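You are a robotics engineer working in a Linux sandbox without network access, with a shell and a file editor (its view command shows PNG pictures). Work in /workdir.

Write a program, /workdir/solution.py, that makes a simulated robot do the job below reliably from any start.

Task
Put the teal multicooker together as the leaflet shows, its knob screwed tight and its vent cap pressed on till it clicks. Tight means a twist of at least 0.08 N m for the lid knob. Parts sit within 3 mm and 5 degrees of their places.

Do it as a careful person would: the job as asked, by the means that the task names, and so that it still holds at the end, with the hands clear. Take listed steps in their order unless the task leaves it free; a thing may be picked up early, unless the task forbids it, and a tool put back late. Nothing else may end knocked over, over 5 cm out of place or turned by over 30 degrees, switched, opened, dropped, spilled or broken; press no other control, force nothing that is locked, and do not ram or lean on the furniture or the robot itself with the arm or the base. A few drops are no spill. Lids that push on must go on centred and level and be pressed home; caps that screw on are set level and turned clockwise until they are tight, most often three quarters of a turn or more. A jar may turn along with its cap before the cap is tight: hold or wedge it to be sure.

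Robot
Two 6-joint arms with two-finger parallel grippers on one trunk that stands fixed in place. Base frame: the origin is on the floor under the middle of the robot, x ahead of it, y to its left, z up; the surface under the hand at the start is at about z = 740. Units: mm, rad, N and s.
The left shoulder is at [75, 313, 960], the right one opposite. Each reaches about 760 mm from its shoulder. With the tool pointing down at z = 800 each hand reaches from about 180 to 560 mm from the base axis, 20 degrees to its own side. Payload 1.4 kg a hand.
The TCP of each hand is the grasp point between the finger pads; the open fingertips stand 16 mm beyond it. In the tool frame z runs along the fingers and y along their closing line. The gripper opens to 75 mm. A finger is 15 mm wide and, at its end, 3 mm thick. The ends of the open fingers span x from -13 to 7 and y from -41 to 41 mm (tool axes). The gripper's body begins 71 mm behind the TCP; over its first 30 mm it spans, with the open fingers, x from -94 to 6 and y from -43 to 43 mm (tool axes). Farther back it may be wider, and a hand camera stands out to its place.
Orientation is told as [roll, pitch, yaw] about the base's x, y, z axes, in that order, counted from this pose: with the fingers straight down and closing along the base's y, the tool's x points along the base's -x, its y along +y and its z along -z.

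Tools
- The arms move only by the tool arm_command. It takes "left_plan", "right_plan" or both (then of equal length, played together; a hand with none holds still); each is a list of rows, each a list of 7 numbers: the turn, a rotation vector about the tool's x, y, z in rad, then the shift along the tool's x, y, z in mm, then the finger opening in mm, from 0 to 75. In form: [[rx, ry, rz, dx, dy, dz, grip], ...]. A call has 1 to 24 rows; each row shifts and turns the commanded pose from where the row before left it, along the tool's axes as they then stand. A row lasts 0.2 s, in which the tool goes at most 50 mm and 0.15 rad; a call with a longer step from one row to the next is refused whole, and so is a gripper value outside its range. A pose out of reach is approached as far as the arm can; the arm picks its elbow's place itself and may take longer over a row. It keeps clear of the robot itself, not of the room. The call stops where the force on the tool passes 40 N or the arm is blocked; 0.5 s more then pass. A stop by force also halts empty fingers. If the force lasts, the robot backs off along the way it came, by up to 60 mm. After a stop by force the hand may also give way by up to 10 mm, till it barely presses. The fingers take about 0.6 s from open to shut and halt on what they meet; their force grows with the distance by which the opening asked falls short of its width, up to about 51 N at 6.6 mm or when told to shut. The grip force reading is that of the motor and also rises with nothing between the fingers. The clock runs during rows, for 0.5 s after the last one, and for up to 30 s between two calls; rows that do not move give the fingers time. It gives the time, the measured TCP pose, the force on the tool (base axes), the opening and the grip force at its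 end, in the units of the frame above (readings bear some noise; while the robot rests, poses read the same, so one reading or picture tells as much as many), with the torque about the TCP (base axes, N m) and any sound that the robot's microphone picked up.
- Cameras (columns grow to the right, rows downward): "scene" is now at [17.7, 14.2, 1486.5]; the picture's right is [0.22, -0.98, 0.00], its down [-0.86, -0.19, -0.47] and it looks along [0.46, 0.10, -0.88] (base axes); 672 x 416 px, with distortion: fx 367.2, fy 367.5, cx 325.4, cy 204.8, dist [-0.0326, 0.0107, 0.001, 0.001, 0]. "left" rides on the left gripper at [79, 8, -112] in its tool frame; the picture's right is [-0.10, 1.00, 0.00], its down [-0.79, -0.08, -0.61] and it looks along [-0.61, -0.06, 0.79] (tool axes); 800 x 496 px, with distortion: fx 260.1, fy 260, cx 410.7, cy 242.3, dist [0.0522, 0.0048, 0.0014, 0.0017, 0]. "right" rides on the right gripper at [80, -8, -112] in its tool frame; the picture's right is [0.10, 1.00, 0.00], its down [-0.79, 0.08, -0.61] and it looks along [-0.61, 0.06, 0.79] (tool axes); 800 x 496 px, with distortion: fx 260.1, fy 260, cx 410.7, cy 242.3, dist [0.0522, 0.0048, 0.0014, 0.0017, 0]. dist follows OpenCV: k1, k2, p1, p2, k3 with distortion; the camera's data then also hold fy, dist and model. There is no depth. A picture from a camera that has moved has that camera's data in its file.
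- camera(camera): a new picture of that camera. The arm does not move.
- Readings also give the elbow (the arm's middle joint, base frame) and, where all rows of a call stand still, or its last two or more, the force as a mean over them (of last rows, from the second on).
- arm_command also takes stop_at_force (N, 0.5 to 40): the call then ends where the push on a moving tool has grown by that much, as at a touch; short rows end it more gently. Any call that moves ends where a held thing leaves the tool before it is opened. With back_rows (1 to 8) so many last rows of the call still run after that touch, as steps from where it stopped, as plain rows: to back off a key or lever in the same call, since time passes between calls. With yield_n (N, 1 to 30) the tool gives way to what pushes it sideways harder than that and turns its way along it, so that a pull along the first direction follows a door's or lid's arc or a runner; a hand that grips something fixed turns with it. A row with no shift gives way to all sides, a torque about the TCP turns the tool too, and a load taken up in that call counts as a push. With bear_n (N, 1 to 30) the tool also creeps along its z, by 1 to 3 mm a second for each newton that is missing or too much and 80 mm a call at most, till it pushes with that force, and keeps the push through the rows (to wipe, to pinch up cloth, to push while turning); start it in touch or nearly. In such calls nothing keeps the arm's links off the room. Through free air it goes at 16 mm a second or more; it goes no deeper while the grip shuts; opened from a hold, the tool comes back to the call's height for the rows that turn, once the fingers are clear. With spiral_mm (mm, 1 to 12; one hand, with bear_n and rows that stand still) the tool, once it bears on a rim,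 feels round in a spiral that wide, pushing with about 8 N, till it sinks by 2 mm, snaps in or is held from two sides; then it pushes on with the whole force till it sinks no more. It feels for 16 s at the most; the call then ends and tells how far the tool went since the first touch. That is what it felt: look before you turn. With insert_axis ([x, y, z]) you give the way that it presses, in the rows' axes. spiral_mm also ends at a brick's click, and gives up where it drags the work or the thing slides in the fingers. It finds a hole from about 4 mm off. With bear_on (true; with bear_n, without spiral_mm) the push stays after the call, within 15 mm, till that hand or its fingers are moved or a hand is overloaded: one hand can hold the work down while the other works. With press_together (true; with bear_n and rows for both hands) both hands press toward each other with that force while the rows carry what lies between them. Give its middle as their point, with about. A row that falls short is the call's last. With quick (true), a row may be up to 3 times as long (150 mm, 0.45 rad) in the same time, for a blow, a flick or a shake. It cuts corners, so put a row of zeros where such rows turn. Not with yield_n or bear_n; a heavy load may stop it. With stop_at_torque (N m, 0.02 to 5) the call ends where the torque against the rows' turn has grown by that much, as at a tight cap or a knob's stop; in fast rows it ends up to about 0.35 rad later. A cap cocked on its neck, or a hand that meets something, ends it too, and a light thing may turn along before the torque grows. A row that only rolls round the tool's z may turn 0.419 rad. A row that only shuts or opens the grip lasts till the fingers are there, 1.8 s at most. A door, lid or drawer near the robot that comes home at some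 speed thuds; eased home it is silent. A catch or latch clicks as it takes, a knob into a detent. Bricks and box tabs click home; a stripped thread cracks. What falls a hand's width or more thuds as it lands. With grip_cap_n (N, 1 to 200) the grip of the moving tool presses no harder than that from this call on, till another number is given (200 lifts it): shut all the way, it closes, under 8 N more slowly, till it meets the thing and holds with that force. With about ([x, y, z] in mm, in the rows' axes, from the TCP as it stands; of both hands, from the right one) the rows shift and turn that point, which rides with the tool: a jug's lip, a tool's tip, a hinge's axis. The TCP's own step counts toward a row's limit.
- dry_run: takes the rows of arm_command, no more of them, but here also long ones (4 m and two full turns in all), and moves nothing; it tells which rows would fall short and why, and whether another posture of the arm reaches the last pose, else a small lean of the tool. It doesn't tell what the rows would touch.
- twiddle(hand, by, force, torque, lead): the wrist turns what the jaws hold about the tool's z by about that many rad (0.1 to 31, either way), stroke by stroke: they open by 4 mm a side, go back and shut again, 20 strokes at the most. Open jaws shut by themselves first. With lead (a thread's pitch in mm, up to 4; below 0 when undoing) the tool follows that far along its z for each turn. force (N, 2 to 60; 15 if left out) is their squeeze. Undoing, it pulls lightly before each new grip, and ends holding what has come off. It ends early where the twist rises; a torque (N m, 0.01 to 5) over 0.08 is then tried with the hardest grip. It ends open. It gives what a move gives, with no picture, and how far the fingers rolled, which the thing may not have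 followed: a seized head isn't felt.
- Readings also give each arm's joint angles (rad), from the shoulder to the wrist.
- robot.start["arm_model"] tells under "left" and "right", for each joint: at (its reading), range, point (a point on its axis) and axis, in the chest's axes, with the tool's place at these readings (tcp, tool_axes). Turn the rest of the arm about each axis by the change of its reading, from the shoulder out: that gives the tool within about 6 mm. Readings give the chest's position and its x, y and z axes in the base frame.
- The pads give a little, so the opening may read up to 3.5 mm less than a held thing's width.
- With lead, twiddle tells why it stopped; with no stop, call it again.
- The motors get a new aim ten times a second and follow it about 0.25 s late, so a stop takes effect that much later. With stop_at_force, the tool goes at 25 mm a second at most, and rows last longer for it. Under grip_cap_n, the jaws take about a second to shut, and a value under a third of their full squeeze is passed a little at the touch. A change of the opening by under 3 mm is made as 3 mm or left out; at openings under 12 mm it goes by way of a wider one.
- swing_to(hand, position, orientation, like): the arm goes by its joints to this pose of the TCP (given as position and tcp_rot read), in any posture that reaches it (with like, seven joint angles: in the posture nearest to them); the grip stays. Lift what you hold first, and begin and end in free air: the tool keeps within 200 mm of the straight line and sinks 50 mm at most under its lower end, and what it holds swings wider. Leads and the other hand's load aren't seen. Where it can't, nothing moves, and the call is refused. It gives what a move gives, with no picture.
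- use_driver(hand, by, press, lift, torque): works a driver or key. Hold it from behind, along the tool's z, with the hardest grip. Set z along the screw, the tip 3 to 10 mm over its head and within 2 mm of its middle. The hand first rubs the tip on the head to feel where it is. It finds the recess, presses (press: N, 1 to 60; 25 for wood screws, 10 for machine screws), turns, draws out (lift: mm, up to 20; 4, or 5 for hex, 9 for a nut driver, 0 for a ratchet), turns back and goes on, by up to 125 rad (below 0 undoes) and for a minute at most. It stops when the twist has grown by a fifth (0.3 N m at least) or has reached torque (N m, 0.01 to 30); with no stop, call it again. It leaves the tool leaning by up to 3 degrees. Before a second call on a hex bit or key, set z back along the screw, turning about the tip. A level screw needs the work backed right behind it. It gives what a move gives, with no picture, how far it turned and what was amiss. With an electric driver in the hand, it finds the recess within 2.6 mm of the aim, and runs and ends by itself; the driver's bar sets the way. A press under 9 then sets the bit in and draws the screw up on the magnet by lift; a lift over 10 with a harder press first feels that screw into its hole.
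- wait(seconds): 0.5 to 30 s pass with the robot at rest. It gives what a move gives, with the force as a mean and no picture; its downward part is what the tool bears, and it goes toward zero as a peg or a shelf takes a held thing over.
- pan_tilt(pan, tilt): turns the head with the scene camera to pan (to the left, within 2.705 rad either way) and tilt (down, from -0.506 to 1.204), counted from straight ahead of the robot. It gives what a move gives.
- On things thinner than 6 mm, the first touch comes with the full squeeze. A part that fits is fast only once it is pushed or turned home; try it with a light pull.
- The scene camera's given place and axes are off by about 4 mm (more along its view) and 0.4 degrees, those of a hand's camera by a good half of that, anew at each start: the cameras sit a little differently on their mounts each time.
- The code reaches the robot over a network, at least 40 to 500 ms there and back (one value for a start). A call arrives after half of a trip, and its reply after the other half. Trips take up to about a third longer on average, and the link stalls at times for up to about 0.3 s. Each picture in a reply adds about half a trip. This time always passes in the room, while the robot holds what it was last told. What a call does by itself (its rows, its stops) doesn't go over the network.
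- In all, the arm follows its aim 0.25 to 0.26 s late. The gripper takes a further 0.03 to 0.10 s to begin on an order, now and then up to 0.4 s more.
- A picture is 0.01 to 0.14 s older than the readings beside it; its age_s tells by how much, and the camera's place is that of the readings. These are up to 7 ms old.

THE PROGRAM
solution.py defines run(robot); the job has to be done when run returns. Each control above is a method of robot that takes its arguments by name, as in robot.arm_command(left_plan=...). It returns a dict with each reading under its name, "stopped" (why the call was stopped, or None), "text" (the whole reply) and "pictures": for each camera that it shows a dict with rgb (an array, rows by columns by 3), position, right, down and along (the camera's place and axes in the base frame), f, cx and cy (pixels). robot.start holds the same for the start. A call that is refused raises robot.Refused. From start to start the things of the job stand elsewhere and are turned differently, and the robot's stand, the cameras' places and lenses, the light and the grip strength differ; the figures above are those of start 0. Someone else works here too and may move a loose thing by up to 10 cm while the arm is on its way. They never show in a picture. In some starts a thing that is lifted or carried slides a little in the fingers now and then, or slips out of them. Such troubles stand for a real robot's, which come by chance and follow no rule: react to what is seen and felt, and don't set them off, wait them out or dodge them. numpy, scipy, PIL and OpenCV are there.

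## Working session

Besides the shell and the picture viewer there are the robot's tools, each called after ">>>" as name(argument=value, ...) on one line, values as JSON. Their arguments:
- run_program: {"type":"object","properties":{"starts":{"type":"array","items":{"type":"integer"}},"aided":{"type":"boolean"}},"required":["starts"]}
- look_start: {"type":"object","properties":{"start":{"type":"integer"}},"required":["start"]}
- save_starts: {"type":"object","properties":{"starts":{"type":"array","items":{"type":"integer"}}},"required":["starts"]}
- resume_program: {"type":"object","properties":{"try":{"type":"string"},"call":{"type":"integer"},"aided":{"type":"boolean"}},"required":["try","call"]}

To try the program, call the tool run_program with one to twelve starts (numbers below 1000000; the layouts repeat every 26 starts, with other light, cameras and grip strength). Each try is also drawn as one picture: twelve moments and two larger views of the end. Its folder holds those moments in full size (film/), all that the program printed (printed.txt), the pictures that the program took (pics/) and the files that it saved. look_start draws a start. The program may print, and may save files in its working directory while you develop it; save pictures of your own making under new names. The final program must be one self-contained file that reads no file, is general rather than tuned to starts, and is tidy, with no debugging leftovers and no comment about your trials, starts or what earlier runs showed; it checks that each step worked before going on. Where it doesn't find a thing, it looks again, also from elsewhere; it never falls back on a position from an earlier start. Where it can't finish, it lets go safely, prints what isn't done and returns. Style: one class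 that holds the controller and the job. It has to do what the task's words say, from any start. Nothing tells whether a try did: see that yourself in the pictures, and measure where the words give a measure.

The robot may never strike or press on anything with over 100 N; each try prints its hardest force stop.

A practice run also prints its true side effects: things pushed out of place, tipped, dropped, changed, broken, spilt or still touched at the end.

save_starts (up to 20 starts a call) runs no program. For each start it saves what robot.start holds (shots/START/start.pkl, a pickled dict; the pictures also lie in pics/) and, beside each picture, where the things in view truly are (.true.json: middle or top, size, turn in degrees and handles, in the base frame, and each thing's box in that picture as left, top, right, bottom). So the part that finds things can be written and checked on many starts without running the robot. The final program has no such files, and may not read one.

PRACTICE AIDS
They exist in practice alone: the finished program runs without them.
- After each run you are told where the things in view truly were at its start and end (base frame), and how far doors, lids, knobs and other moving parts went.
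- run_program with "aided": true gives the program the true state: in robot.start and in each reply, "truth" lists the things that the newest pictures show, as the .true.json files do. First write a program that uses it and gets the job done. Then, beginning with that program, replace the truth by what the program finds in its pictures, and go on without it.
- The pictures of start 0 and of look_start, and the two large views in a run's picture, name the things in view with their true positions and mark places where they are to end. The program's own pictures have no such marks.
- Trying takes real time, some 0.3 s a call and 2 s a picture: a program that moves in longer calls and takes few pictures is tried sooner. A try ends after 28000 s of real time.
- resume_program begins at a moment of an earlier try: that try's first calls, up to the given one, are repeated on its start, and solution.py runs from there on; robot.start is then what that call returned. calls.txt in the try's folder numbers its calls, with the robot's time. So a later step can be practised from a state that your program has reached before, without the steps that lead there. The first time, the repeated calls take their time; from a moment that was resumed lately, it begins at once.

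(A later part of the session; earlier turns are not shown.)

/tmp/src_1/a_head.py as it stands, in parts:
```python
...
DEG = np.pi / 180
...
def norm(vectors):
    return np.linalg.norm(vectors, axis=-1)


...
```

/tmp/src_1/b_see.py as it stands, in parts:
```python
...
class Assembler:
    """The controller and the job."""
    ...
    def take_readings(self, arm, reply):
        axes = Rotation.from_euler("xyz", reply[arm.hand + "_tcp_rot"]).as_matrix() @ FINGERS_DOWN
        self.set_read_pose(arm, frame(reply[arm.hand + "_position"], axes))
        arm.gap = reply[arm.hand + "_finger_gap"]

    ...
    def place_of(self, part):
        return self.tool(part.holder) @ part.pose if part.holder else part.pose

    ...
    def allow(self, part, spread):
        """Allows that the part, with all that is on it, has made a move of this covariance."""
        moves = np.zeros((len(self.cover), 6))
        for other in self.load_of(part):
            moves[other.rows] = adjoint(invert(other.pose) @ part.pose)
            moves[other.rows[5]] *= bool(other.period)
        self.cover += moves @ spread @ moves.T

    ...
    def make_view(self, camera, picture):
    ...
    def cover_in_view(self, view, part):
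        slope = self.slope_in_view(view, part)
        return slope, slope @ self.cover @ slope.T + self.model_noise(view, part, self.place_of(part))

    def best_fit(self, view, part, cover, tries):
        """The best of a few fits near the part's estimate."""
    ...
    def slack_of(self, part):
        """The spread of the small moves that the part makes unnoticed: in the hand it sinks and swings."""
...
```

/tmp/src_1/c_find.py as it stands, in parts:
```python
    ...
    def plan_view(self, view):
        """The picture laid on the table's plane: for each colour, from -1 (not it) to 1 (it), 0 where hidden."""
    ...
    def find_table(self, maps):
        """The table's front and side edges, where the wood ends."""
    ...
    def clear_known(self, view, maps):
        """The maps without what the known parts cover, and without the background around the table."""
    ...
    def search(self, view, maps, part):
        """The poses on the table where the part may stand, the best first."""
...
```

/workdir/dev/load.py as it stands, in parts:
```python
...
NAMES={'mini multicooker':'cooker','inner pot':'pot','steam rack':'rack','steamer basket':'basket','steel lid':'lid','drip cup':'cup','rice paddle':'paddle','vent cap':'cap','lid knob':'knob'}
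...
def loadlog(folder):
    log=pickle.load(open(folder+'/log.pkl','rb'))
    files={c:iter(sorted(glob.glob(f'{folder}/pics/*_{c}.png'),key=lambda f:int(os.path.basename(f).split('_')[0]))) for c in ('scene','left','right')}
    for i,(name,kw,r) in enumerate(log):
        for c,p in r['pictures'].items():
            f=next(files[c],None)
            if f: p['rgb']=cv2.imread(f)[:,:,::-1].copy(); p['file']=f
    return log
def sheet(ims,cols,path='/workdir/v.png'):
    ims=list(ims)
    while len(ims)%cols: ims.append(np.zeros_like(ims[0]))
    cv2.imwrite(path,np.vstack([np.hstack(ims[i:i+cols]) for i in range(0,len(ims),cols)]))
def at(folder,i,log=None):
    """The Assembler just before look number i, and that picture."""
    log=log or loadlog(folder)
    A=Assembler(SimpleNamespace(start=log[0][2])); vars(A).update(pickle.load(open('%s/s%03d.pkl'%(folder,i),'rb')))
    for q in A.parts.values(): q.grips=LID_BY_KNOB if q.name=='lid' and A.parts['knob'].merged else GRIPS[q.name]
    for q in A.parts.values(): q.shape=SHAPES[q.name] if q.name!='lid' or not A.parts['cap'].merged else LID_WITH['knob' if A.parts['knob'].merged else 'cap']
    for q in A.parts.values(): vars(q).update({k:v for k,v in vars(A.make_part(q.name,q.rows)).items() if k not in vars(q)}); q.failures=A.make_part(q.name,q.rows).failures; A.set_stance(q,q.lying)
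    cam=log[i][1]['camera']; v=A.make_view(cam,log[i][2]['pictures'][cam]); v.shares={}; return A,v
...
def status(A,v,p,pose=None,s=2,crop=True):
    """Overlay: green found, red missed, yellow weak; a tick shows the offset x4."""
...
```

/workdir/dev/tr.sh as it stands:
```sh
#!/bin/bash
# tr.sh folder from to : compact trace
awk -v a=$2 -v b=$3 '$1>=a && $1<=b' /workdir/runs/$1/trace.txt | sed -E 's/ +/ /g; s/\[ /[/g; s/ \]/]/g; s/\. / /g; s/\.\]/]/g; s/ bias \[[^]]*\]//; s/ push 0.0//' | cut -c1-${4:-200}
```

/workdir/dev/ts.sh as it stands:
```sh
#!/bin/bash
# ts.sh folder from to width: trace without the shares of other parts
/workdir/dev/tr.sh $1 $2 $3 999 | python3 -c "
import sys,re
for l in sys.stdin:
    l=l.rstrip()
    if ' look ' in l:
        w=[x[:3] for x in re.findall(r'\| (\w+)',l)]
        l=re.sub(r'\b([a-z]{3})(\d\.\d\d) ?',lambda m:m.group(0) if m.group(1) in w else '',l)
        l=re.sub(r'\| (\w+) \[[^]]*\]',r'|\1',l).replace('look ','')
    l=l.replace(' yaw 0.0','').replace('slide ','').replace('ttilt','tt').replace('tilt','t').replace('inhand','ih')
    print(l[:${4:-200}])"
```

```bash
cd /workdir; dev/ts.sh 032_start25 181 310 210 | grep -v "^ *[0-9]* *\[" | head -110; cat dev/dbg.py
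```

```text
181 left pot0.61 |pot ERR [0.9 6.4 0.5] tt 0
181 RECOVER Setback: the pot didn't go in.
184 scene 
184 TAKE pot left cost 2.6 heading 15 kind 1 t 24 spot None yaw 75 t 39
185 travel left [-14.4 2.5 224.7 51.5 186.2 -63.3]
186 left pot0.78 |pot ERR [0.6 6.3 0.5] tt 0
187 l miss [1 -0.9 1.1]
188 left pot0.75 |pot ERR [0.6 6.3 0.5] tt 0
189 l miss [-0.9 0.2 -0.7]
190 left pot0.76 |pot ERR [0.5 6.3 0.5] tt 0
191 l miss [-1.7 0 -1.6]
192 l miss [0.7 0.8 0.1]
193 fingers 0 3.0
194 left pot0.73 |pot ih [31.6 -64.6 79.9] [0.3 0.3 -0.1] ERR [-0.1 6.9 -0.2] tt 0
195 l miss [-2.1 -0.1 -2.6] push 1.5
196 left pot0.65 |pot ih [31.7 -64.6 79.7] [0.4 0.4 -0.1] ERR [0.3 6.8 0.6] tt 1
196 INSERT pot
197 travel left [40.5 29.5 160.8 80.5 150 21.5]
198 left coo0.90 pot0.69 |pot off [1 -5.8 91.7] t 1.2 ih [30.3 -67.4 81.6] [0.6 -0.2 -0.2] ERR [3.7 3.5 -1.3] tt 1 |cooker ERR [2 6.4 2.4] tt 0 dyaw -1
199 l miss [0.1 -0.3 2.1] push 1.5 off [0.1 -0.3 75.4] t 0.4
200 left coo0.83 pot0.69 |pot off [-0.2 -1.3 75.5] t 0.3 ih [30.3 -67.5 81.6] [0.6 -0.2 -0.2] ERR [3.2 2.7 -1.5] tt 1 |cooker ERR [2.1 6.4 2.4] tt 0 dyaw -1
201 l miss [0.9 -0.3 1] push 1.5 off [0.9 -0.3 73.6] t 0.4
202 l miss [0.1 -0.1 -0.1] push 1.5 off [0.1 -0.1 69.4] t 0.2
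203 l miss [-0.3 0.4 -1.2] push 1.5 off [-0.3 0.4 67.1] t 0.2
204 l miss [0 -0.4 0.6] push 1.5 off [0 -0.4 58.9] t 0.1
205 l miss [0.5 -1.6 -1.8] off [0.5 -1.6 42] t 0.3
206 l miss [0 -1.2 -3.1] off [0 -1.2 25.8] t 0.3
207 l miss [-0.1 -1.7 -2.1] off [-0.1 -1.7 11.8] t 0.4
208 l miss [-0.1 -1.5 -0.4] off [-0.1 -1.5 -1.6] t 0.4
209 l miss [-0.1 -1.7 3.1] off [-0.1 -1.7 -1.9] t 0.4
210 l miss [-0.1 -0.2 0.1] push -0.0 off [-0.2 -1.9 -1.8] t 0.4
211 left coo0.71 pot0.76 |pot off [0.3 -2.5 0.1] t 0.4 ih [30.2 -67.6 81.5] [0.6 -0.2 -0.2] ERR [3.1 3 -0.9] tt 0 |cooker ERR [2 6.6 2.4] tt 0 dyaw -1
211 LETGO
212 fingers 18 18.1
214 left coo0.73 pot0.67 |cooker ERR [2.1 6.7 2.4] tt 0 dyaw -1 |pot off [0.3 -1.8 0.1] t 0.0 ERR [3 3.5 0.1] tt 0
216 scene 
217 scene 
217 TAKE rack right cost 1.6 heading 15 kind 0 t 32 spot None yaw 135 t 45
218 travel right [25.7 67.8 155.2 35.3 156 -0.4]
219 right rac0.91 |rack ERR [3.9 5.5 4] tt 0
220 r miss [1.3 0 1]
221 right rac0.92 |rack ERR [4 5.6 4] tt 0
222 r miss [1.2 0.2 1.9]
223 right rac0.94 |rack ERR [4 5.7 4] tt 0
224 r miss [1.1 -0.5 0.3]
225 r miss [0.8 0.2 -0.1]
226 fingers 0 14.8
227 right rac0.94 |rack ih [14.7 0.1 34] [-0.1 0 0.1] ERR [3.8 5.6 4.2] tt 0
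228 r miss [-4.8 -1.3 -10.4] push 0.5
229 r miss [-0.6 -0.8 -0.7] push 0.5
230 right rac0.80 |rack ih [14.7 0.1 34] [-0.2 0.1 0.1] ERR [4 4.7 4.9] tt 0
230 INSERT rack
231 travel right [81.7 66.3 121.4 65.9 160.2 -12.8]
232 right coo0.88 rac0.83 pot0.65 |rack off [-1.4 -0.4 108.3] t 1.0 ih [14.7 0 33.8] [0 0.2 0] ERR [1.4 6.1 5.3] tt 1 |cooker ERR [1.2 6.4 2.4] tt 0 dyaw -0 |pot off [-1 0.7 1] t 0.3 ERR [0.6 5.6 1] tt 0
233 r miss [-1.1 -0.3 2] push 0.5 off [-1.1 -0.3 90.6] t 0.5
234 right coo0.56 rac0.86 pot0.64 |rack off [-1.2 0.7 90.3] t 0.5 ih [14.7 0.1 33.9] [-0 0.1 0.1] ERR [2 6 5.5] tt 1 |cooker ERR [1.1 5.9 2.4] tt 0 dyaw -0 |pot off [-0.9 1.1 1.3] t 0.1 ERR [0.9 5.7 1.3] tt 0
235 r miss [0.5 1.1 -0.3] push 0.5 off [0.5 1.1 87] t 0.3
236 r miss [0.2 -0.2 -1.7] push 0.5 off [0.2 -0.2 82.6] t 0.3
237 r miss [-1.9 -0 -2.3] push 0.5 off [-1.9 -0 81.3] t 0.3
238 r miss [-0.7 -0.8 -1.8] push 0.5 off [-0.7 -0.8 81.3] t 0.3
239 r miss [-0.4 0.1 0] push 0.5 off [-0.4 0.1 83.1] t 0.1
240 r miss [0.2 -0.2 3] push 0.5 off [0.2 -0.2 76.6] t 0.3
241 r miss [0.2 -0.9 2.4] off [0.2 -0.9 59] t 0.2
242 r miss [-0.3 -0.1 1.6] off [-0.3 -0.1 38.2] t 0.1
243 r miss [0.6 -0.2 0.4] off [0.6 -0.2 17] t 0.2
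244 r miss [-1.4 -0.2 -2.9] off [-1.4 -0.2 2.1] t 0.2
245 right coo0.60 pot0.75 |rack off [-2.1 -1.2 0.5] t 0.2 ih [14.7 0.1 34] [-0.1 0.1 -0] ERR [1 5.9 4.8] tt 0 |cooker ERR [1.1 5.8 2.4] tt 0 dyaw -0 |pot off [-0.9 1.1 1.4] t 0.2 ERR [0.9 5.7 1.4] tt 0
246 r miss [-1 -1.3 -1.1] off [-1 -1.3 0.7] t 0.1
247 r miss [0.5 -0.3 -0.4] off [0.5 -0.3 1.4] t 0.1
247 LETGO
248 fingers 27.8 27.8
250 right coo0.68 pot0.68 rac0.91 |cooker ERR [1.1 6.1 2.4] tt 0 dyaw -0 |pot off [-1.1 0.9 1.3] t 0.5 ERR [0.9 5.8 1.3] tt 0 |rack off [-0.1 0.9 -0] t 0.6 ERR [1.3 6.3 5.2] tt 0
252 scene 
252 CENTRED rack True [-0.8 1.2] true [-0.5 1.3] [-0.5 1.3]
253 scene 
253 TAKE basket left cost 1.2 heading 330 kind 1 t 16 spot None yaw 120 t 50
254 travel left [95.9 86.3 115.5 83.9 148.8 42.3]
255 left bas0.20 |basket ERR [-239.4 -590.6 0] tt 0
255 FORGET basket
255 RECOVER Setback: the basket isn't where it was.
258 scene 
258 FOUND scene basket [318.7 -154.4 740] up yaw 0 share 0.73 [558.0, 436.0, 763.0]
258 TAKE basket left cost 1.9 heading 315 kind 1 t 32 spot None yaw 120 t 51
259 travel left [96.5 67.5 155.6 32.9 151.4 15.5]
260 left bas0.47 |basket ERR [-239.3 -590.4 0] tt 0
260 FORGET basket
260 RECOVER Setback: the basket isn't where it was.
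263 scene 
263 FOUND scene basket [318.7 -154.5 740] up yaw 0 share 0.73 [558.0, 436.0, 763.0]
263 TAKE basket right cost 1.9 heading 45 kind 0 t 24 spot None yaw 75 t 52
264 travel right [27 11.3 233.2 27.6 176.5 -53.1]
265 right bas0.07 |basket ERR [-239.4 -590.5 0] tt 0
265 FORGET basket
265 RECOVER Setback: the basket isn't where it was.
268 scene 
268 FOUND scene basket [318.6 -154.6 740] up yaw -0 share 0.75 [558.0, 436.0, 763.0]
268 TAKE basket left cost 2.5 heading 0 kind 1 t 0 spot None yaw 120 t 53
269 travel left [92.8 100.7 89.3 120.8 161.1 92.9]
270 left bas0.64 |basket ERR [-239.3 -590.7 0] tt 0
271 l miss [-1.3 -0.7 0.9]
272 left bas0.58 |basket ERR [-239.2 -590.6 0] tt 0
273 l miss [-0.8 -2.2 20.3]
274 l miss [-1.8 -3.2 19.8]
274 RECOVER Setback: the left hand is held up.
278 scene 
278 TAKE basket left cost 2.7 heading 0 kind 1 t 0 spot None yaw 120 t 55
280 travel left [90.6 111.2 80.4 120.3 162.5 90.8]
281 left bas0.68 |basket ERR [-239.4 -590.6 0] tt 0
282 l miss [0.2 0.7 1.8]
283 left bas0.58 |basket ERR [-239.4 -590.6 0] tt 0


NAMES={'mini multicooker':'cooker','inner pot':'pot','steam rack':'rack','steamer basket':'basket','steel lid':'lid','drip cup':'cup','rice paddle':'paddle','vent cap':'cap','lid knob':'knob'}
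import time as _time
def instrument(A, rec, pics=True):
    out = open("trace.txt", "w")
    def log(*a): print("%3d" % (len(rec.log) - 1), *a, file=out, flush=True)
    import builtins
    globals()["print"] = lambda *a, **k: (builtins.print(*a, **k), log("RECOVER", *a) if a and str(a[0]).startswith("Setback") else None)
    A.log = log; A.T = {}; A.views = []
    def wrapm(name, after=None, before=None):
        f = getattr(A, name)
        def g(*a, **k):
            if before: before(*a, **k)
            r = f(*a, **k)
            if after: after(r, *a, **k)
            return r
        setattr(A, name, g)
    def rel(p):
        if p.name not in SEATS or A.parts[SEATS[p.name][0]].pose is None: return ""
        P = A.place_of(p); d = P[:3, 3] - A.seat_of(p)[:3, 3]
        if norm(d[:2]) > 30: return ""
        return "off %s tilt %.1f yaw %.1f" % (d, tilt_of(P) / DEG, wrap(yaw_of(P) - yaw_of(A.seat_of(p)), p.period) / DEG if p.period else 0)
    A.rel = rel
    def looked(v, cam, *w):
        T = {NAMES[t["name"]]: t for t in rec.log[-1][2].get("truth", []) if t["name"] in NAMES} if not isinstance(rec.log[-1][2].get("truth"), dict) else {}
        A.T.update(T); o = ""
        for p in {p.name: p for p in w}.values():
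            if p.pose is None: continue
            P = A.place_of(p); o += " | %s %s %s" % (p.name, P[:3, 3], rel(p))
            if p.holder: o += " inhand %s %s" % (p.pose[:3, 3], turn_of(p.pose[:3, :3] @ A.h0.T) / DEG)
            if p.name in T:
                t = T[p.name]; m = carry(P, [p.shape.middle])[0]
                o += " ERR %s ttilt %s" % (m - t["centre"], t.get("tilt")) + (" dyaw %.0f" % (wrap(yaw_of(P) - t["yaw"] * DEG, p.period) / DEG) if p.period else "")
        log("look", cam, " ".join("%s%.2f" % (n[:3], x) for n, x in v.shares.items() if x), o)
        if pics:
            im = np.clip(v.rgb[:, :, ::-1] * 0.85, 0, 255).astype(np.uint8)
            im = cv2.resize(im, None, fx=2, fy=2, interpolation=cv2.INTER_CUBIC)
            for p in A.known_parts():
                if p in w or v.shares.get(p.name):
                    e = A.edges_of(v, p, A.place_of(p))
                    if len(e.points):
                        for u, t in zip(A.pixels(v, carry(invert(A.eye_of(v)) @ A.place_of(p), e.points)), e.trust):
                            cv2.circle(im, tuple(((u + .5) * 2 - .5).round().astype(int)), 1, (255, 0, 255) if t > .9 else (0, 255, 0), -1)
            cv2.imwrite("o%03d.jpg" % (len(rec.log) - 1), im)
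    def dump(*a, **k):
        st = {k: v for k, v in vars(A).items() if k in ("bounds", "gains", "arms", "parts", "errors", "cover")}
        kept = {n: (p.grips, p.shape) for n, p in A.parts.items()}
        for p in A.parts.values(): p.grips = p.shape = None
        pickle.dump(st, open("s%03d.pkl" % len(rec.log), "wb"))
        for n, p in A.parts.items(): p.grips, p.shape = kept[n]
    wrapm("look", looked, dump)
    def handed(r, part, holder):
        if holder: A.h0 = part.pose[:3, :3].copy()
    wrapm("hand_over", handed)
    def slid(r, arm, tool, *a, **k):
        log("  slide", arm.hand[0], "miss", A.miss(arm, tool), "bias", (arm.bias * 1000).round().astype(int), "push", arm.push, rel(arm.held) if arm.held else "", "" if r else "STOPPED")
    wrapm("slide", slid)
    def called(r, control, **k):
        lines = [l for l in r["text"].split("\n") if not any(x in l for x in ("_position", "_tcp_rot", "_wrist_force", "_torque", "_finger_gap", "_grasp_force", "_joint angles", "_elbow", "chest", "head pan", "time:", "joints allow", "mean force", "stops so far"))]
        if any(lines) or r["stopped"]: log("  TEXT", r["stopped"], lines)
    wrapm("call", called)
    def taking(move):
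        part = move.part; log("TAKE", part.name, move.arm.hand, "cost %.1f" % move.cost, "heading", move.grasp[0] * 15, "kind", move.grasp[1] // len(A.TILTS), "tilt %.0f" % (A.TILTS[move.grasp[1] % len(A.TILTS)] / DEG), "spot", None if move.spot is None else move.spot[:2, 3], "yaw %.0f" % (move.yaw / DEG), "t %.0f" % _time.process_time())
    wrapm("grasp", None, lambda m, **k: taking(m))
    wrapm("set_down", None, lambda a, s: log("SETDOWN", a.held.name, s[:2, 3]))
    wrapm("centred", lambda r, p, *a: log("CENTRED", p.name, r, (p.pose - A.parts["cooker"].pose)[:2, 3], "true", trueoff(p.name), trueoff("pot")))
    def trueoff(n):
        if n not in A.T or "cooker" not in A.T: return None
        c = A.T["cooker"]; C = upright(c["centre"], c["yaw"] * DEG) @ frame((0, 2.5, 0))
        return np.array(A.T[n]["centre"][:2]) - C[:2, 3]
    wrapm("insert", None, lambda m: log("INSERT", m.part.name)); wrapm("stand_down", None, lambda m: log("STAND", m.part.name)); wrapm("release", None, lambda *a: log("LETGO"))
    wrapm("adopt", lambda r, v, p, f: log("FOUND", v.camera, p.name, p.pose[:3, 3], "%s yaw %.0f share %.2f" % ("LYING" if p.lying else "up", yaw_of(p.pose) / DEG, f.share), A.T.get(p.name, {}).get("centre")))
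    wrapm("find_on_seat", lambda r, v, p: log("ONSEAT", v.camera, p.name, None if p.pose is None else rel(p), p.seated))
    wrapm("find_table", lambda r, m: log("TABLE", vars(r)))
    wrapm("forget", None, lambda p: log("FORGET", p.name))
    wrapm("set_fingers", lambda r, arm, o: log("  fingers", o, arm.gap))
    wrapm("travel", lambda r, arm, q: log("  travel", arm.hand, q * 100, "bias", arm.bias * 1000))
```

```bash
cd /workdir; python3 -c "
import cv2,numpy as np
r='runs/032_start25/'
ims=[cv2.resize(cv2.imread(r+'o%03d.jpg'%n),(1000,620),interpolation=cv2.INTER_AREA) for n in (8,22,25,270)]
cv2.imwrite('v.png',np.vstack([np.hstack(ims[:2]),np.hstack(ims[2:])]))"; ls runs/032_start25/pics | head -8
```

```text
000_left.json
000_left.png
000_right.json
000_right.png
000_scene.json
000_scene.png
005_scene.json
005_scene.png
```

View /workdir/v.png

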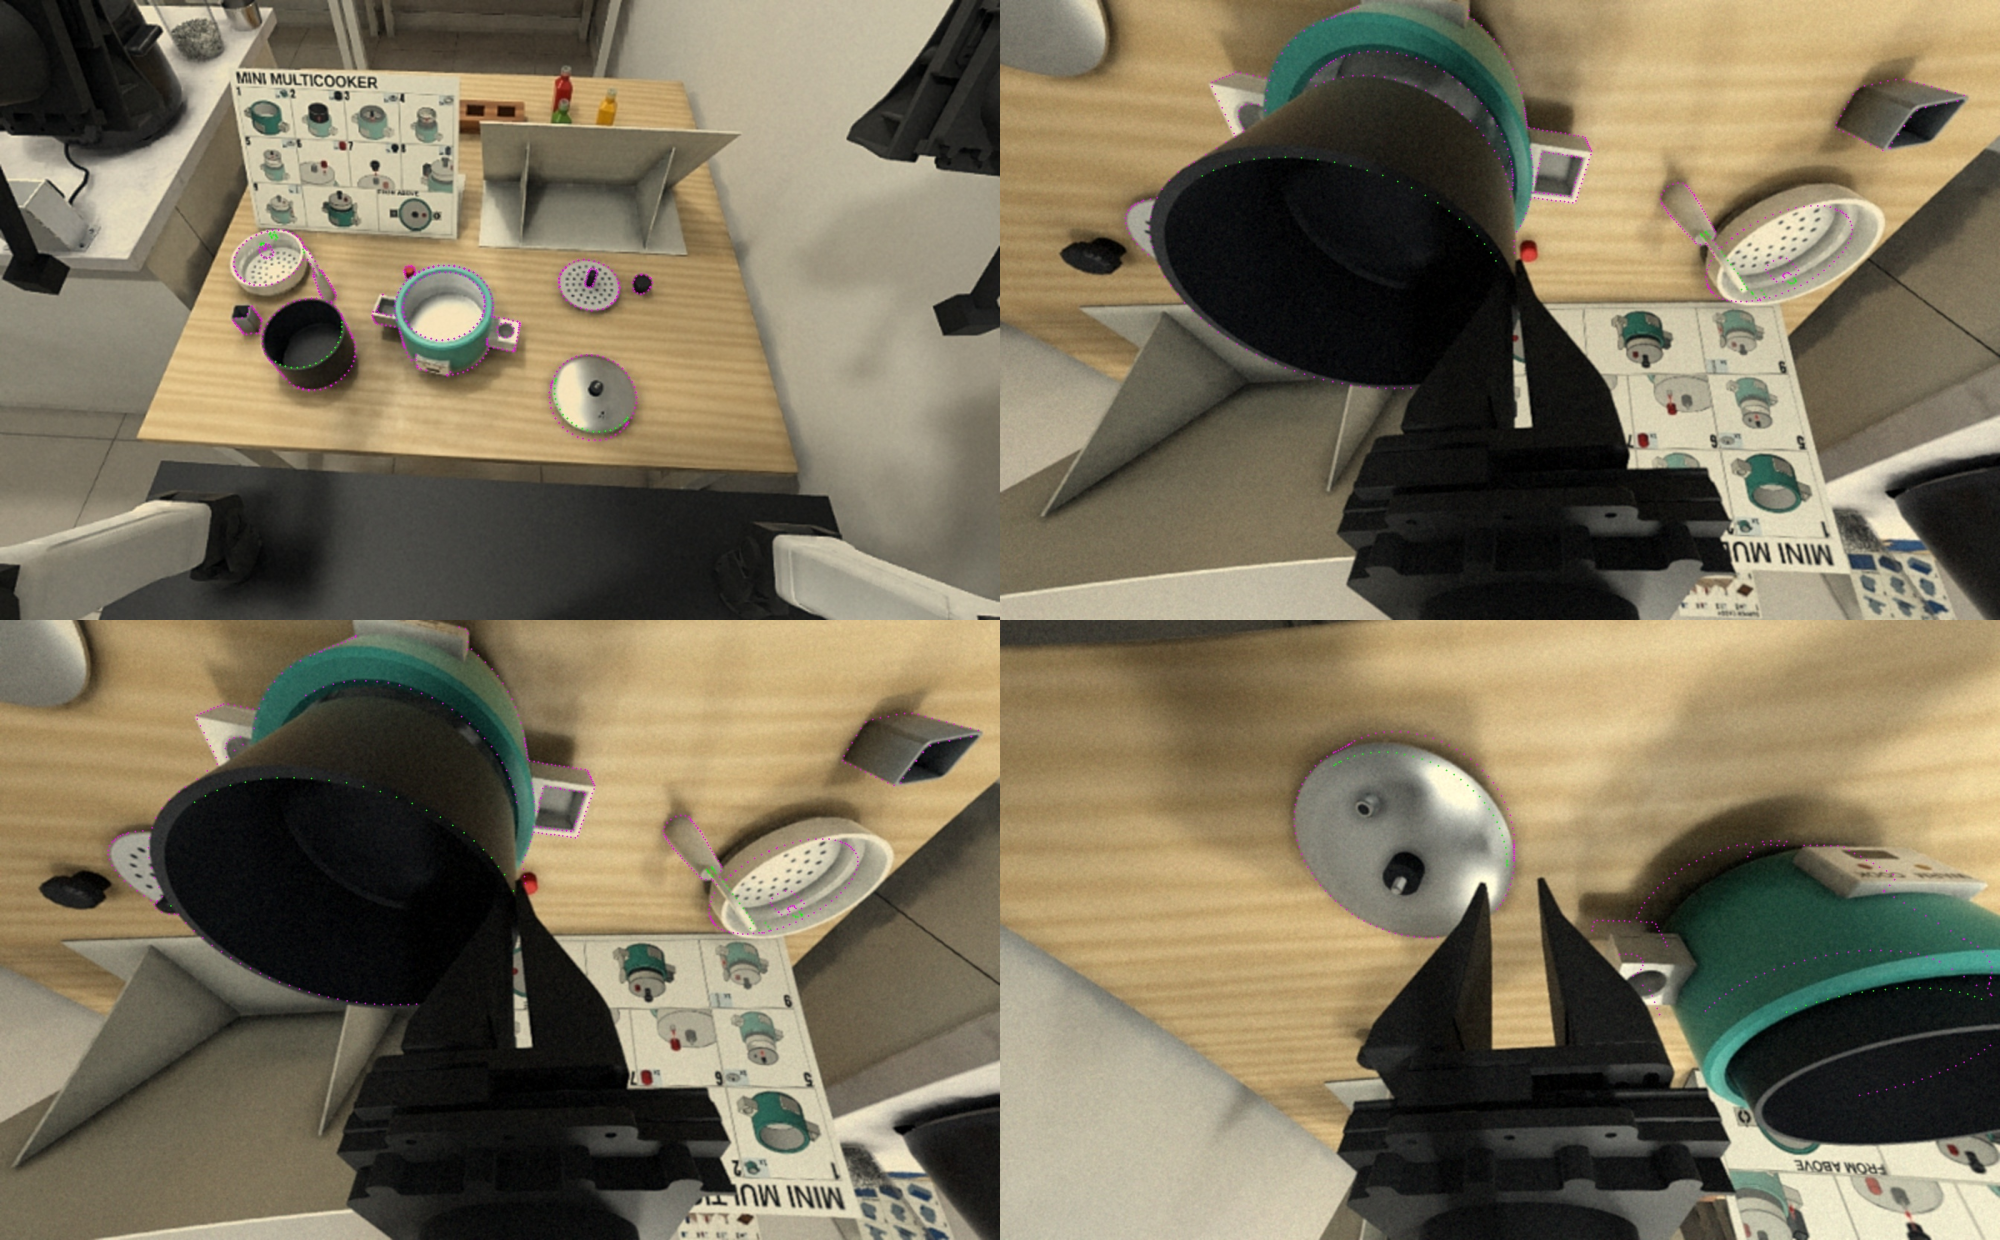

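```bash
cd /workdir; cat dev/load.py; cat dev/rec.py; cat dev/show.py | head -40; ls runs | awk -F_ '{print $1}' | uniq -c | tr '\n' ' '; du -sh runs; df -h /workdir | tail -1
```

```text
import sys,glob,json,pickle,os,time
os.environ['OMP_NUM_THREADS']='1';os.environ['OPENBLAS_NUM_THREADS']='1'
exec(''.join(open(f).read() for f in sorted(glob.glob('/workdir/src/[a-y]_*.py'))))
np.set_printoptions(precision=1,suppress=True,linewidth=200)
NAMES={'mini multicooker':'cooker','inner pot':'pot','steam rack':'rack','steamer basket':'basket','steel lid':'lid','drip cup':'cup','rice paddle':'paddle','vent cap':'cap','lid knob':'knob'}
def truth(s):
    W={}
    for c in ['scene','left','right']:
        for t in json.load(open(f'/workdir/shots/{s%26}/pics/000_{c}.true.json'))['things']:
            if t['name'] in NAMES:
                n=NAMES[t['name']]; W[n]=upright((*t['centre'][:2],740),t['yaw']*DEG)@frame((0,2.5*(n=='cooker'),0))
    return W
def start(s): return pickle.load(open(f'/workdir/shots/{s}/start.pkl','rb'))
def loadpic(path):
    c=json.load(open(path+'.json')); c['rgb']=cv2.imread(path+'.png')[:,:,::-1].copy(); return c
def overlay(A,view,s=2,raw=None):
    im=cv2.resize(np.clip(view.rgb[:,:,::-1],0,255).astype(np.uint8),None,fx=s,fy=s,interpolation=cv2.INTER_CUBIC)
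    for p in A.known_parts():
        e=A.edges_of(view,p,A.place_of(p))
        if len(e.points):
            for u,t in zip(A.pixels(view,carry(invert(A.eye_of(view))@A.place_of(p),e.points)),e.trust):
                cv2.circle(im,tuple(((u+.5)*s-.5).round().astype(int)),1,(255,0,255) if t>.9 else (0,255,0),-1)
    return im
def loadlog(folder):
    log=pickle.load(open(folder+'/log.pkl','rb'))
    files={c:iter(sorted(glob.glob(f'{folder}/pics/*_{c}.png'),key=lambda f:int(os.path.basename(f).split('_')[0]))) for c in ('scene','left','right')}
    for i,(name,kw,r) in enumerate(log):
        for c,p in r['pictures'].items():
            f=next(files[c],None)
            if f: p['rgb']=cv2.imread(f)[:,:,::-1].copy(); p['file']=f
    return log
def sheet(ims,cols,path='/workdir/v.png'):
    ims=list(ims)
    while len(ims)%cols: ims.append(np.zeros_like(ims[0]))
    cv2.imwrite(path,np.vstack([np.hstack(ims[i:i+cols]) for i in range(0,len(ims),cols)]))
def at(folder,i,log=None):
    """The Assembler just before look number i, and that picture."""
    log=log or loadlog(folder)
    A=Assembler(SimpleNamespace(start=log[0][2])); vars(A).update(pickle.load(open('%s/s%03d.pkl'%(folder,i),'rb')))
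    for q in A.parts.values(): q.grips=LID_BY_KNOB if q.name=='lid' and A.parts['knob'].merged else GRIPS[q.name]
    for q in A.parts.values(): q.shape=SHAPES[q.name] if q.name!='lid' or not A.parts['cap'].merged else LID_WITH['knob' if A.parts['knob'].merged else 'cap']
    for q in A.parts.values(): vars(q).update({k:v for k,v in vars(A.make_part(q.name,q.rows)).items() if k not in vars(q)}); q.failures=A.make_part(q.name,q.rows).failures; A.set_stance(q,q.lying)
    cam=log[i][1]['camera']; v=A.make_view(cam,log[i][2]['pictures'][cam]); v.shares={}; return A,v
def scatter(x,y,xl,yl,title,size=(300,220),col=None):
    W,H=size; im=np.full((H,W,3),255,np.uint8)
    P=lambda a,b:(int((a-xl[0])/(xl[1]-xl[0])*W),int(H-(b-yl[0])/(yl[1]-yl[0])*H))
    for g in range(int(yl[0])//5*5,int(yl[1])+1,5): cv2.line(im,P(xl[0],g),P(xl[1],g),(220,220,220) if g else (120,120,120))
    cv2.line(im,P(0,yl[0]),P(0,yl[1]),(120,120,120))
    for k,(a,b) in enumerate(zip(x,y)): cv2.circle(im,P(a,b),2,(200,60,0) if col is None else col[k],-1)
    cv2.putText(im,title,(3,14),0,0.45,(0,0,0)); cv2.rectangle(im,(0,0),(W-1,H-1),(0,0,0)); return im
def status(A,v,p,pose=None,s=2,crop=True):
    """Overlay: green found, red missed, yellow weak; a tick shows the offset x4."""
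    pose=A.place_of(p) if pose is None else pose
    e=A.edges_of(v,p,pose); px,n,_=A.projected(v,e,invert(A.eye_of(v))@pose); off,sure=A.nearest_edges(v,e,px,n,3.5)
    im=cv2.resize(np.clip(v.rgb[:,:,::-1]*0.85,0,255).astype(np.uint8),None,fx=s,fy=s,interpolation=cv2.INTER_CUBIC)
    U=lambda u:tuple(((u+.5)*s-.5).round().astype(int))
    for u,m,o,su in zip(px,n,off,sure):
        c=(0,255,255) if su<0.5 else (0,255,0) if abs(o)<1.1 else (0,0,255)
        cv2.circle(im,U(u),2,c,-1)
        if su>=0.5: cv2.line(im,U(u),U(u+3*o*m),c,1)
    if crop:
        c=((px.min(0)+px.max(0))/2*s).astype(int); W,H=800,620; x=int(np.clip(c[0]-W/2,0,im.shape[1]-W)); y=int(np.clip(c[1]-H/2,0,im.shape[0]-H)); im=im[y:y+H,x:x+W]
    return im


# ---- development hooks
import pickle, sys, traceback
np.set_printoptions(precision=1, suppress=True, linewidth=220)


class Recorder:
    def __init__(self, robot):
        self.robot, self.Refused = robot, robot.Refused
        self.start = robot.start
        self.log = [("start", {}, self.slim(robot.start))]

    def slim(self, reply):
        r = dict(reply)
        r["pictures"] = {k: {a: b for a, b in v.items() if a != "rgb"} for k, v in r.get("pictures", {}).items()}
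        return r

    def __getattr__(self, name):
        def call(**kw):
            reply = getattr(self.robot, name)(**kw)
            self.log.append((name, kw, self.slim(reply)))
            return reply
        return call

    def save(self):
        pickle.dump(self.log, open("log.pkl", "wb"))
"""show.py run part zoom look... : status overlays, before (the filter's prior) and after each look"""
exec(open('/workdir/dev/load.py').read())
f='/workdir/runs/'+sys.argv[1]; log=loadlog(f); ims=[]; name=sys.argv[2]; s=int(sys.argv[3])
for i in map(int,sys.argv[4:]):
    A,v=at(f,i,log); p=A.parts[name]; P0=A.place_of(p)
    sh=A.measure_all(v,[name]); print(i,'share',sh[name] and round(sh[name],2),'change',twist_of(invert(P0)@A.place_of(p))*[1,1,1,57,57,57])
    ims.append(cv2.resize(status(A,v,p,None,s),None,fx=.6,fy=.6,interpolation=cv2.INTER_AREA))
sheet(ims,min(3,len(ims)))
      1 003       1 004       1 005       1 006       4 007       1 008       1 009       1 018       1 019       8 020       2 021       2 022       2 023      12 024       1 025       2 026       2 027       8 028       2 032 5.1G	runs
/dev/vda        252G  7.0G   75G   9% /
```

```bash
cd /workdir; cat > dev/t29.py <<'EOF'
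"""finder on the first survey picture of run folders: every candidate with score and share"""
exec(open('/workdir/dev/load.py').read())
def first_view(f):
    log=pickle.load(open(f+'/log.pkl','rb'))
    i=next(i for i,(n,k,r) in enumerate(log) if n=='camera' and k['camera']=='scene')
    A=Assembler(SimpleNamespace(start=log[0][2]))
    for arm in A.arms.values(): A.take_readings(arm,log[i-1][2])
    pic=log[i][2]['pictures']['scene']; pic['rgb']=cv2.imread(sorted(glob.glob(f+'/pics/*_scene.png'))[1])[:,:,::-1].copy()
    T={NAMES[t['name']]:t for t in log[i][2].get('truth',[]) if t['name'] in NAMES}
    return A,A.make_view('scene',pic),T
if __name__=='__main__':
  for f in sys.argv[1:]:
    A,v,T=first_view(f); maps=A.plan_view(v); A.bounds=A.find_table(maps); free=A.clear_known(v,maps)
    o=os.path.basename(f)[4:]
    for n in ('rack','basket','lid'):
        p=A.parts[n]; cover=np.diag([5,5,0,0,0,8*DEG*bool(p.period)])**2+A.MODEL_NOISE; o+=' | '+n
        for score,pose in A.search(v,free,p):
            fit=A.fit(v,p,pose,cover); who=min(T,key=lambda k:norm(pose[:2,3]-T[k]['centre'][:2])) if T else '?'
            if T and norm(pose[:2,3]-T[who]['centre'][:2])>60: who='none'
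            o+=' %s:%.2f/%.2f'%(who[:3].upper() if who==n else who[:3],score,fit.share if fit else 0)
    print(o,flush=True)
EOF
(python3 dev/t29.py runs/032* runs/028* runs/027* > /tmp/a.txt &  python3 dev/t29.py runs/024* runs/020* > /tmp/b.txt; wait); cat /tmp/a.txt /tmp/b.txt
```

```text
start119 | rack RAC:0.83/0.99 | basket lid:0.78/0.62 BAS:0.78/0.90 | lid LID:0.86/0.92 rac:0.55/0.36
start25 | rack RAC:0.80/0.98 | basket lid:0.86/0.74 BAS:0.73/0.83 | lid LID:0.77/0.75 rac:0.56/0.39
start15 | rack RAC:0.82/0.98 | basket lid:0.79/0.66 BAS:0.76/0.87 | lid LID:0.83/0.85 rac:0.55/0.40
start17 | rack RAC:0.80/0.98 | basket lid:0.82/0.66 BAS:0.77/0.85 | lid LID:0.80/0.88 rac:0.55/0.47
start25 | rack RAC:0.80/0.98 | basket lid:0.85/0.72 BAS:0.72/0.84 | lid LID:0.77/0.75 rac:0.56/0.41
start27 | rack RAC:0.74/0.98 | basket lid:0.81/0.67 BAS:0.78/0.83 | lid LID:0.79/0.87 rac:0.54/0.26
start29 | rack RAC:0.78/0.98 | basket lid:0.81/0.67 BAS:0.81/0.80 | lid LID:0.79/0.80 rac:0.53/0.33
start31 | rack RAC:0.86/0.97 | basket lid:0.81/0.67 BAS:0.81/0.83 | lid LID:0.82/0.81 rac:0.53/0.31
start32 | rack RAC:0.86/0.97 | basket lid:0.77/0.62 BAS:0.72/0.88 | lid LID:0.87/0.82
start36 | rack RAC:0.85/0.97 | basket BAS:0.84/0.89 lid:0.82/0.70 | lid LID:0.82/0.89 rac:0.53/0.36
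start13 | rack RAC:0.74/0.98 | basket lid:0.85/0.70 BAS:0.75/0.85 | lid LID:0.77/0.91 rac:0.57/0.16
start16 | rack RAC:0.86/0.98 | basket BAS:0.85/0.76 lid:0.83/0.75 | lid LID:0.82/0.85 rac:0.54/0.47
start13 | rack RAC:0.75/0.98 | basket lid:0.85/0.70 BAS:0.75/0.83 | lid LID:0.77/0.93 rac:0.57/0.38
start14 | rack RAC:0.84/0.99 | basket BAS:0.86/0.83 lid:0.83/0.70 | lid LID:0.81/0.90
start15 | rack RAC:0.81/0.98 | basket lid:0.80/0.63 BAS:0.76/0.87 | lid LID:0.83/0.84 rac:0.55/0.39
start16 | rack RAC:0.85/0.98 | basket BAS:0.85/0.82 lid:0.83/0.67 | lid LID:0.81/0.82 rac:0.54/0.42
start17 | rack RAC:0.81/0.98 | basket lid:0.82/0.67 BAS:0.77/0.83 | lid LID:0.80/0.89 rac:0.55/0.44
start18 | rack RAC:0.77/0.97 | basket lid:0.82/0.68 BAS:0.77/0.86 | lid LID:0.81/0.83 rac:0.55/0.39
start19 | rack RAC:0.83/0.98 | basket lid:0.85/0.67 BAS:0.80/0.88 | lid LID:0.70/0.78 rac:0.55/0.39
start20 | rack RAC:0.82/0.99 | basket lid:0.83/0.69 BAS:0.76/0.81 | lid LID:0.79/0.81 rac:0.54/0.41
start21 | rack RAC:0.83/0.98 | basket lid:0.81/0.69 BAS:0.76/0.85 | lid LID:0.81/0.93
start22 | rack RAC:0.83/0.99 | basket lid:0.84/0.72 BAS:0.74/0.87 | lid LID:0.72/0.88 rac:0.54/0.23
start23 | rack RAC:0.86/0.97 | basket lid:0.83/0.68 BAS:0.65/0.83 | lid LID:0.79/0.82 rac:0.54/0.38
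start24 | rack RAC:0.81/0.99 | basket BAS:0.86/0.85 lid:0.85/0.72 | lid LID:0.81/0.86 rac:0.55/0.39
start1 | rack RAC:0.80/0.99 | basket BAS:0.87/0.75 lid:0.80/0.74 | lid LID:0.81/0.83 rac:0.52/0.41
start10 | rack RAC:0.81/0.98 | basket lid:0.83/0.74 BAS:0.81/0.87 | lid LID:0.76/0.82 rac:0.56/0.36
start2 | rack RAC:0.76/0.99 lid:0.44/0.32 | basket BAS:0.83/0.84 lid:0.82/0.70 | lid LID:0.83/0.92 rac:0.52/0.38
start4 | rack RAC:0.81/0.95 | basket BAS:0.85/0.85 lid:0.84/0.67 | lid LID:0.76/0.83 rac:0.53/0.34
start6 | rack RAC:0.78/0.98 | basket lid:0.78/0.64 BAS:0.74/0.84 | lid LID:0.85/0.83
start7 | rack RAC:0.86/0.99 | basket lid:0.82/0.68 BAS:0.72/0.82 | lid LID:0.79/0.85 rac:0.52/0.39
start8 | rack RAC:0.79/0.99 | basket lid:0.82/0.65 BAS:0.79/0.86 | lid LID:0.77/0.97 rac:0.54/0.20
start9 | rack RAC:0.82/0.98 | basket lid:0.78/0.62 BAS:0.76/0.88 | lid LID:0.84/0.80 rac:0.56/0.37
```

```bash
cd /workdir; cat > /tmp/t.py <<'EOF'
exec(open('/workdir/dev/load.py').read())
f='/workdir/runs/032_start25'; log=loadlog(f); ims=[]
for i in (15,22,25):
    A,v=at(f,i,log); p=A.parts['pot']; A.allow(p,A.slack_of(p))
    slope,cover=A.cover_in_view(v,p); fit=A.best_fit(v,p,cover,3); print(i,fit.share,fit.change*[1,1,1,57,57,57])
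    ims.append(status(A,v,p,fit.pose,2))
    if i==25:
        sinking = np.r_[A.place_of(p)[2, :3], 0, 0, 0] * 9.0
        far=A.best_fit(v,p,cover+225*A.slack_of(p)+np.outer(sinking,sinking),2); print(far.share,far.change*[1,1,1,57,57,57]); ims.append(status(A,v,p,far.pose,2))
sheet(ims,2)
EOF
python3 /tmp/t.py
```

```text
15 0.5858823251655172 [-0.  -0.3  0.6  0.1  0.1  0. ]
22 0.6449337428712029 [ 1.3 -0.8 -0.6  0.1 -0.4  0. ]
25 0.533398627241947 [-0.2 -0.1 -0.1  0.1  0.3  0. ]
0.6186244960751904 [ 0.4 -1.6 -1.3 -0.5  0.2  0. ]
```

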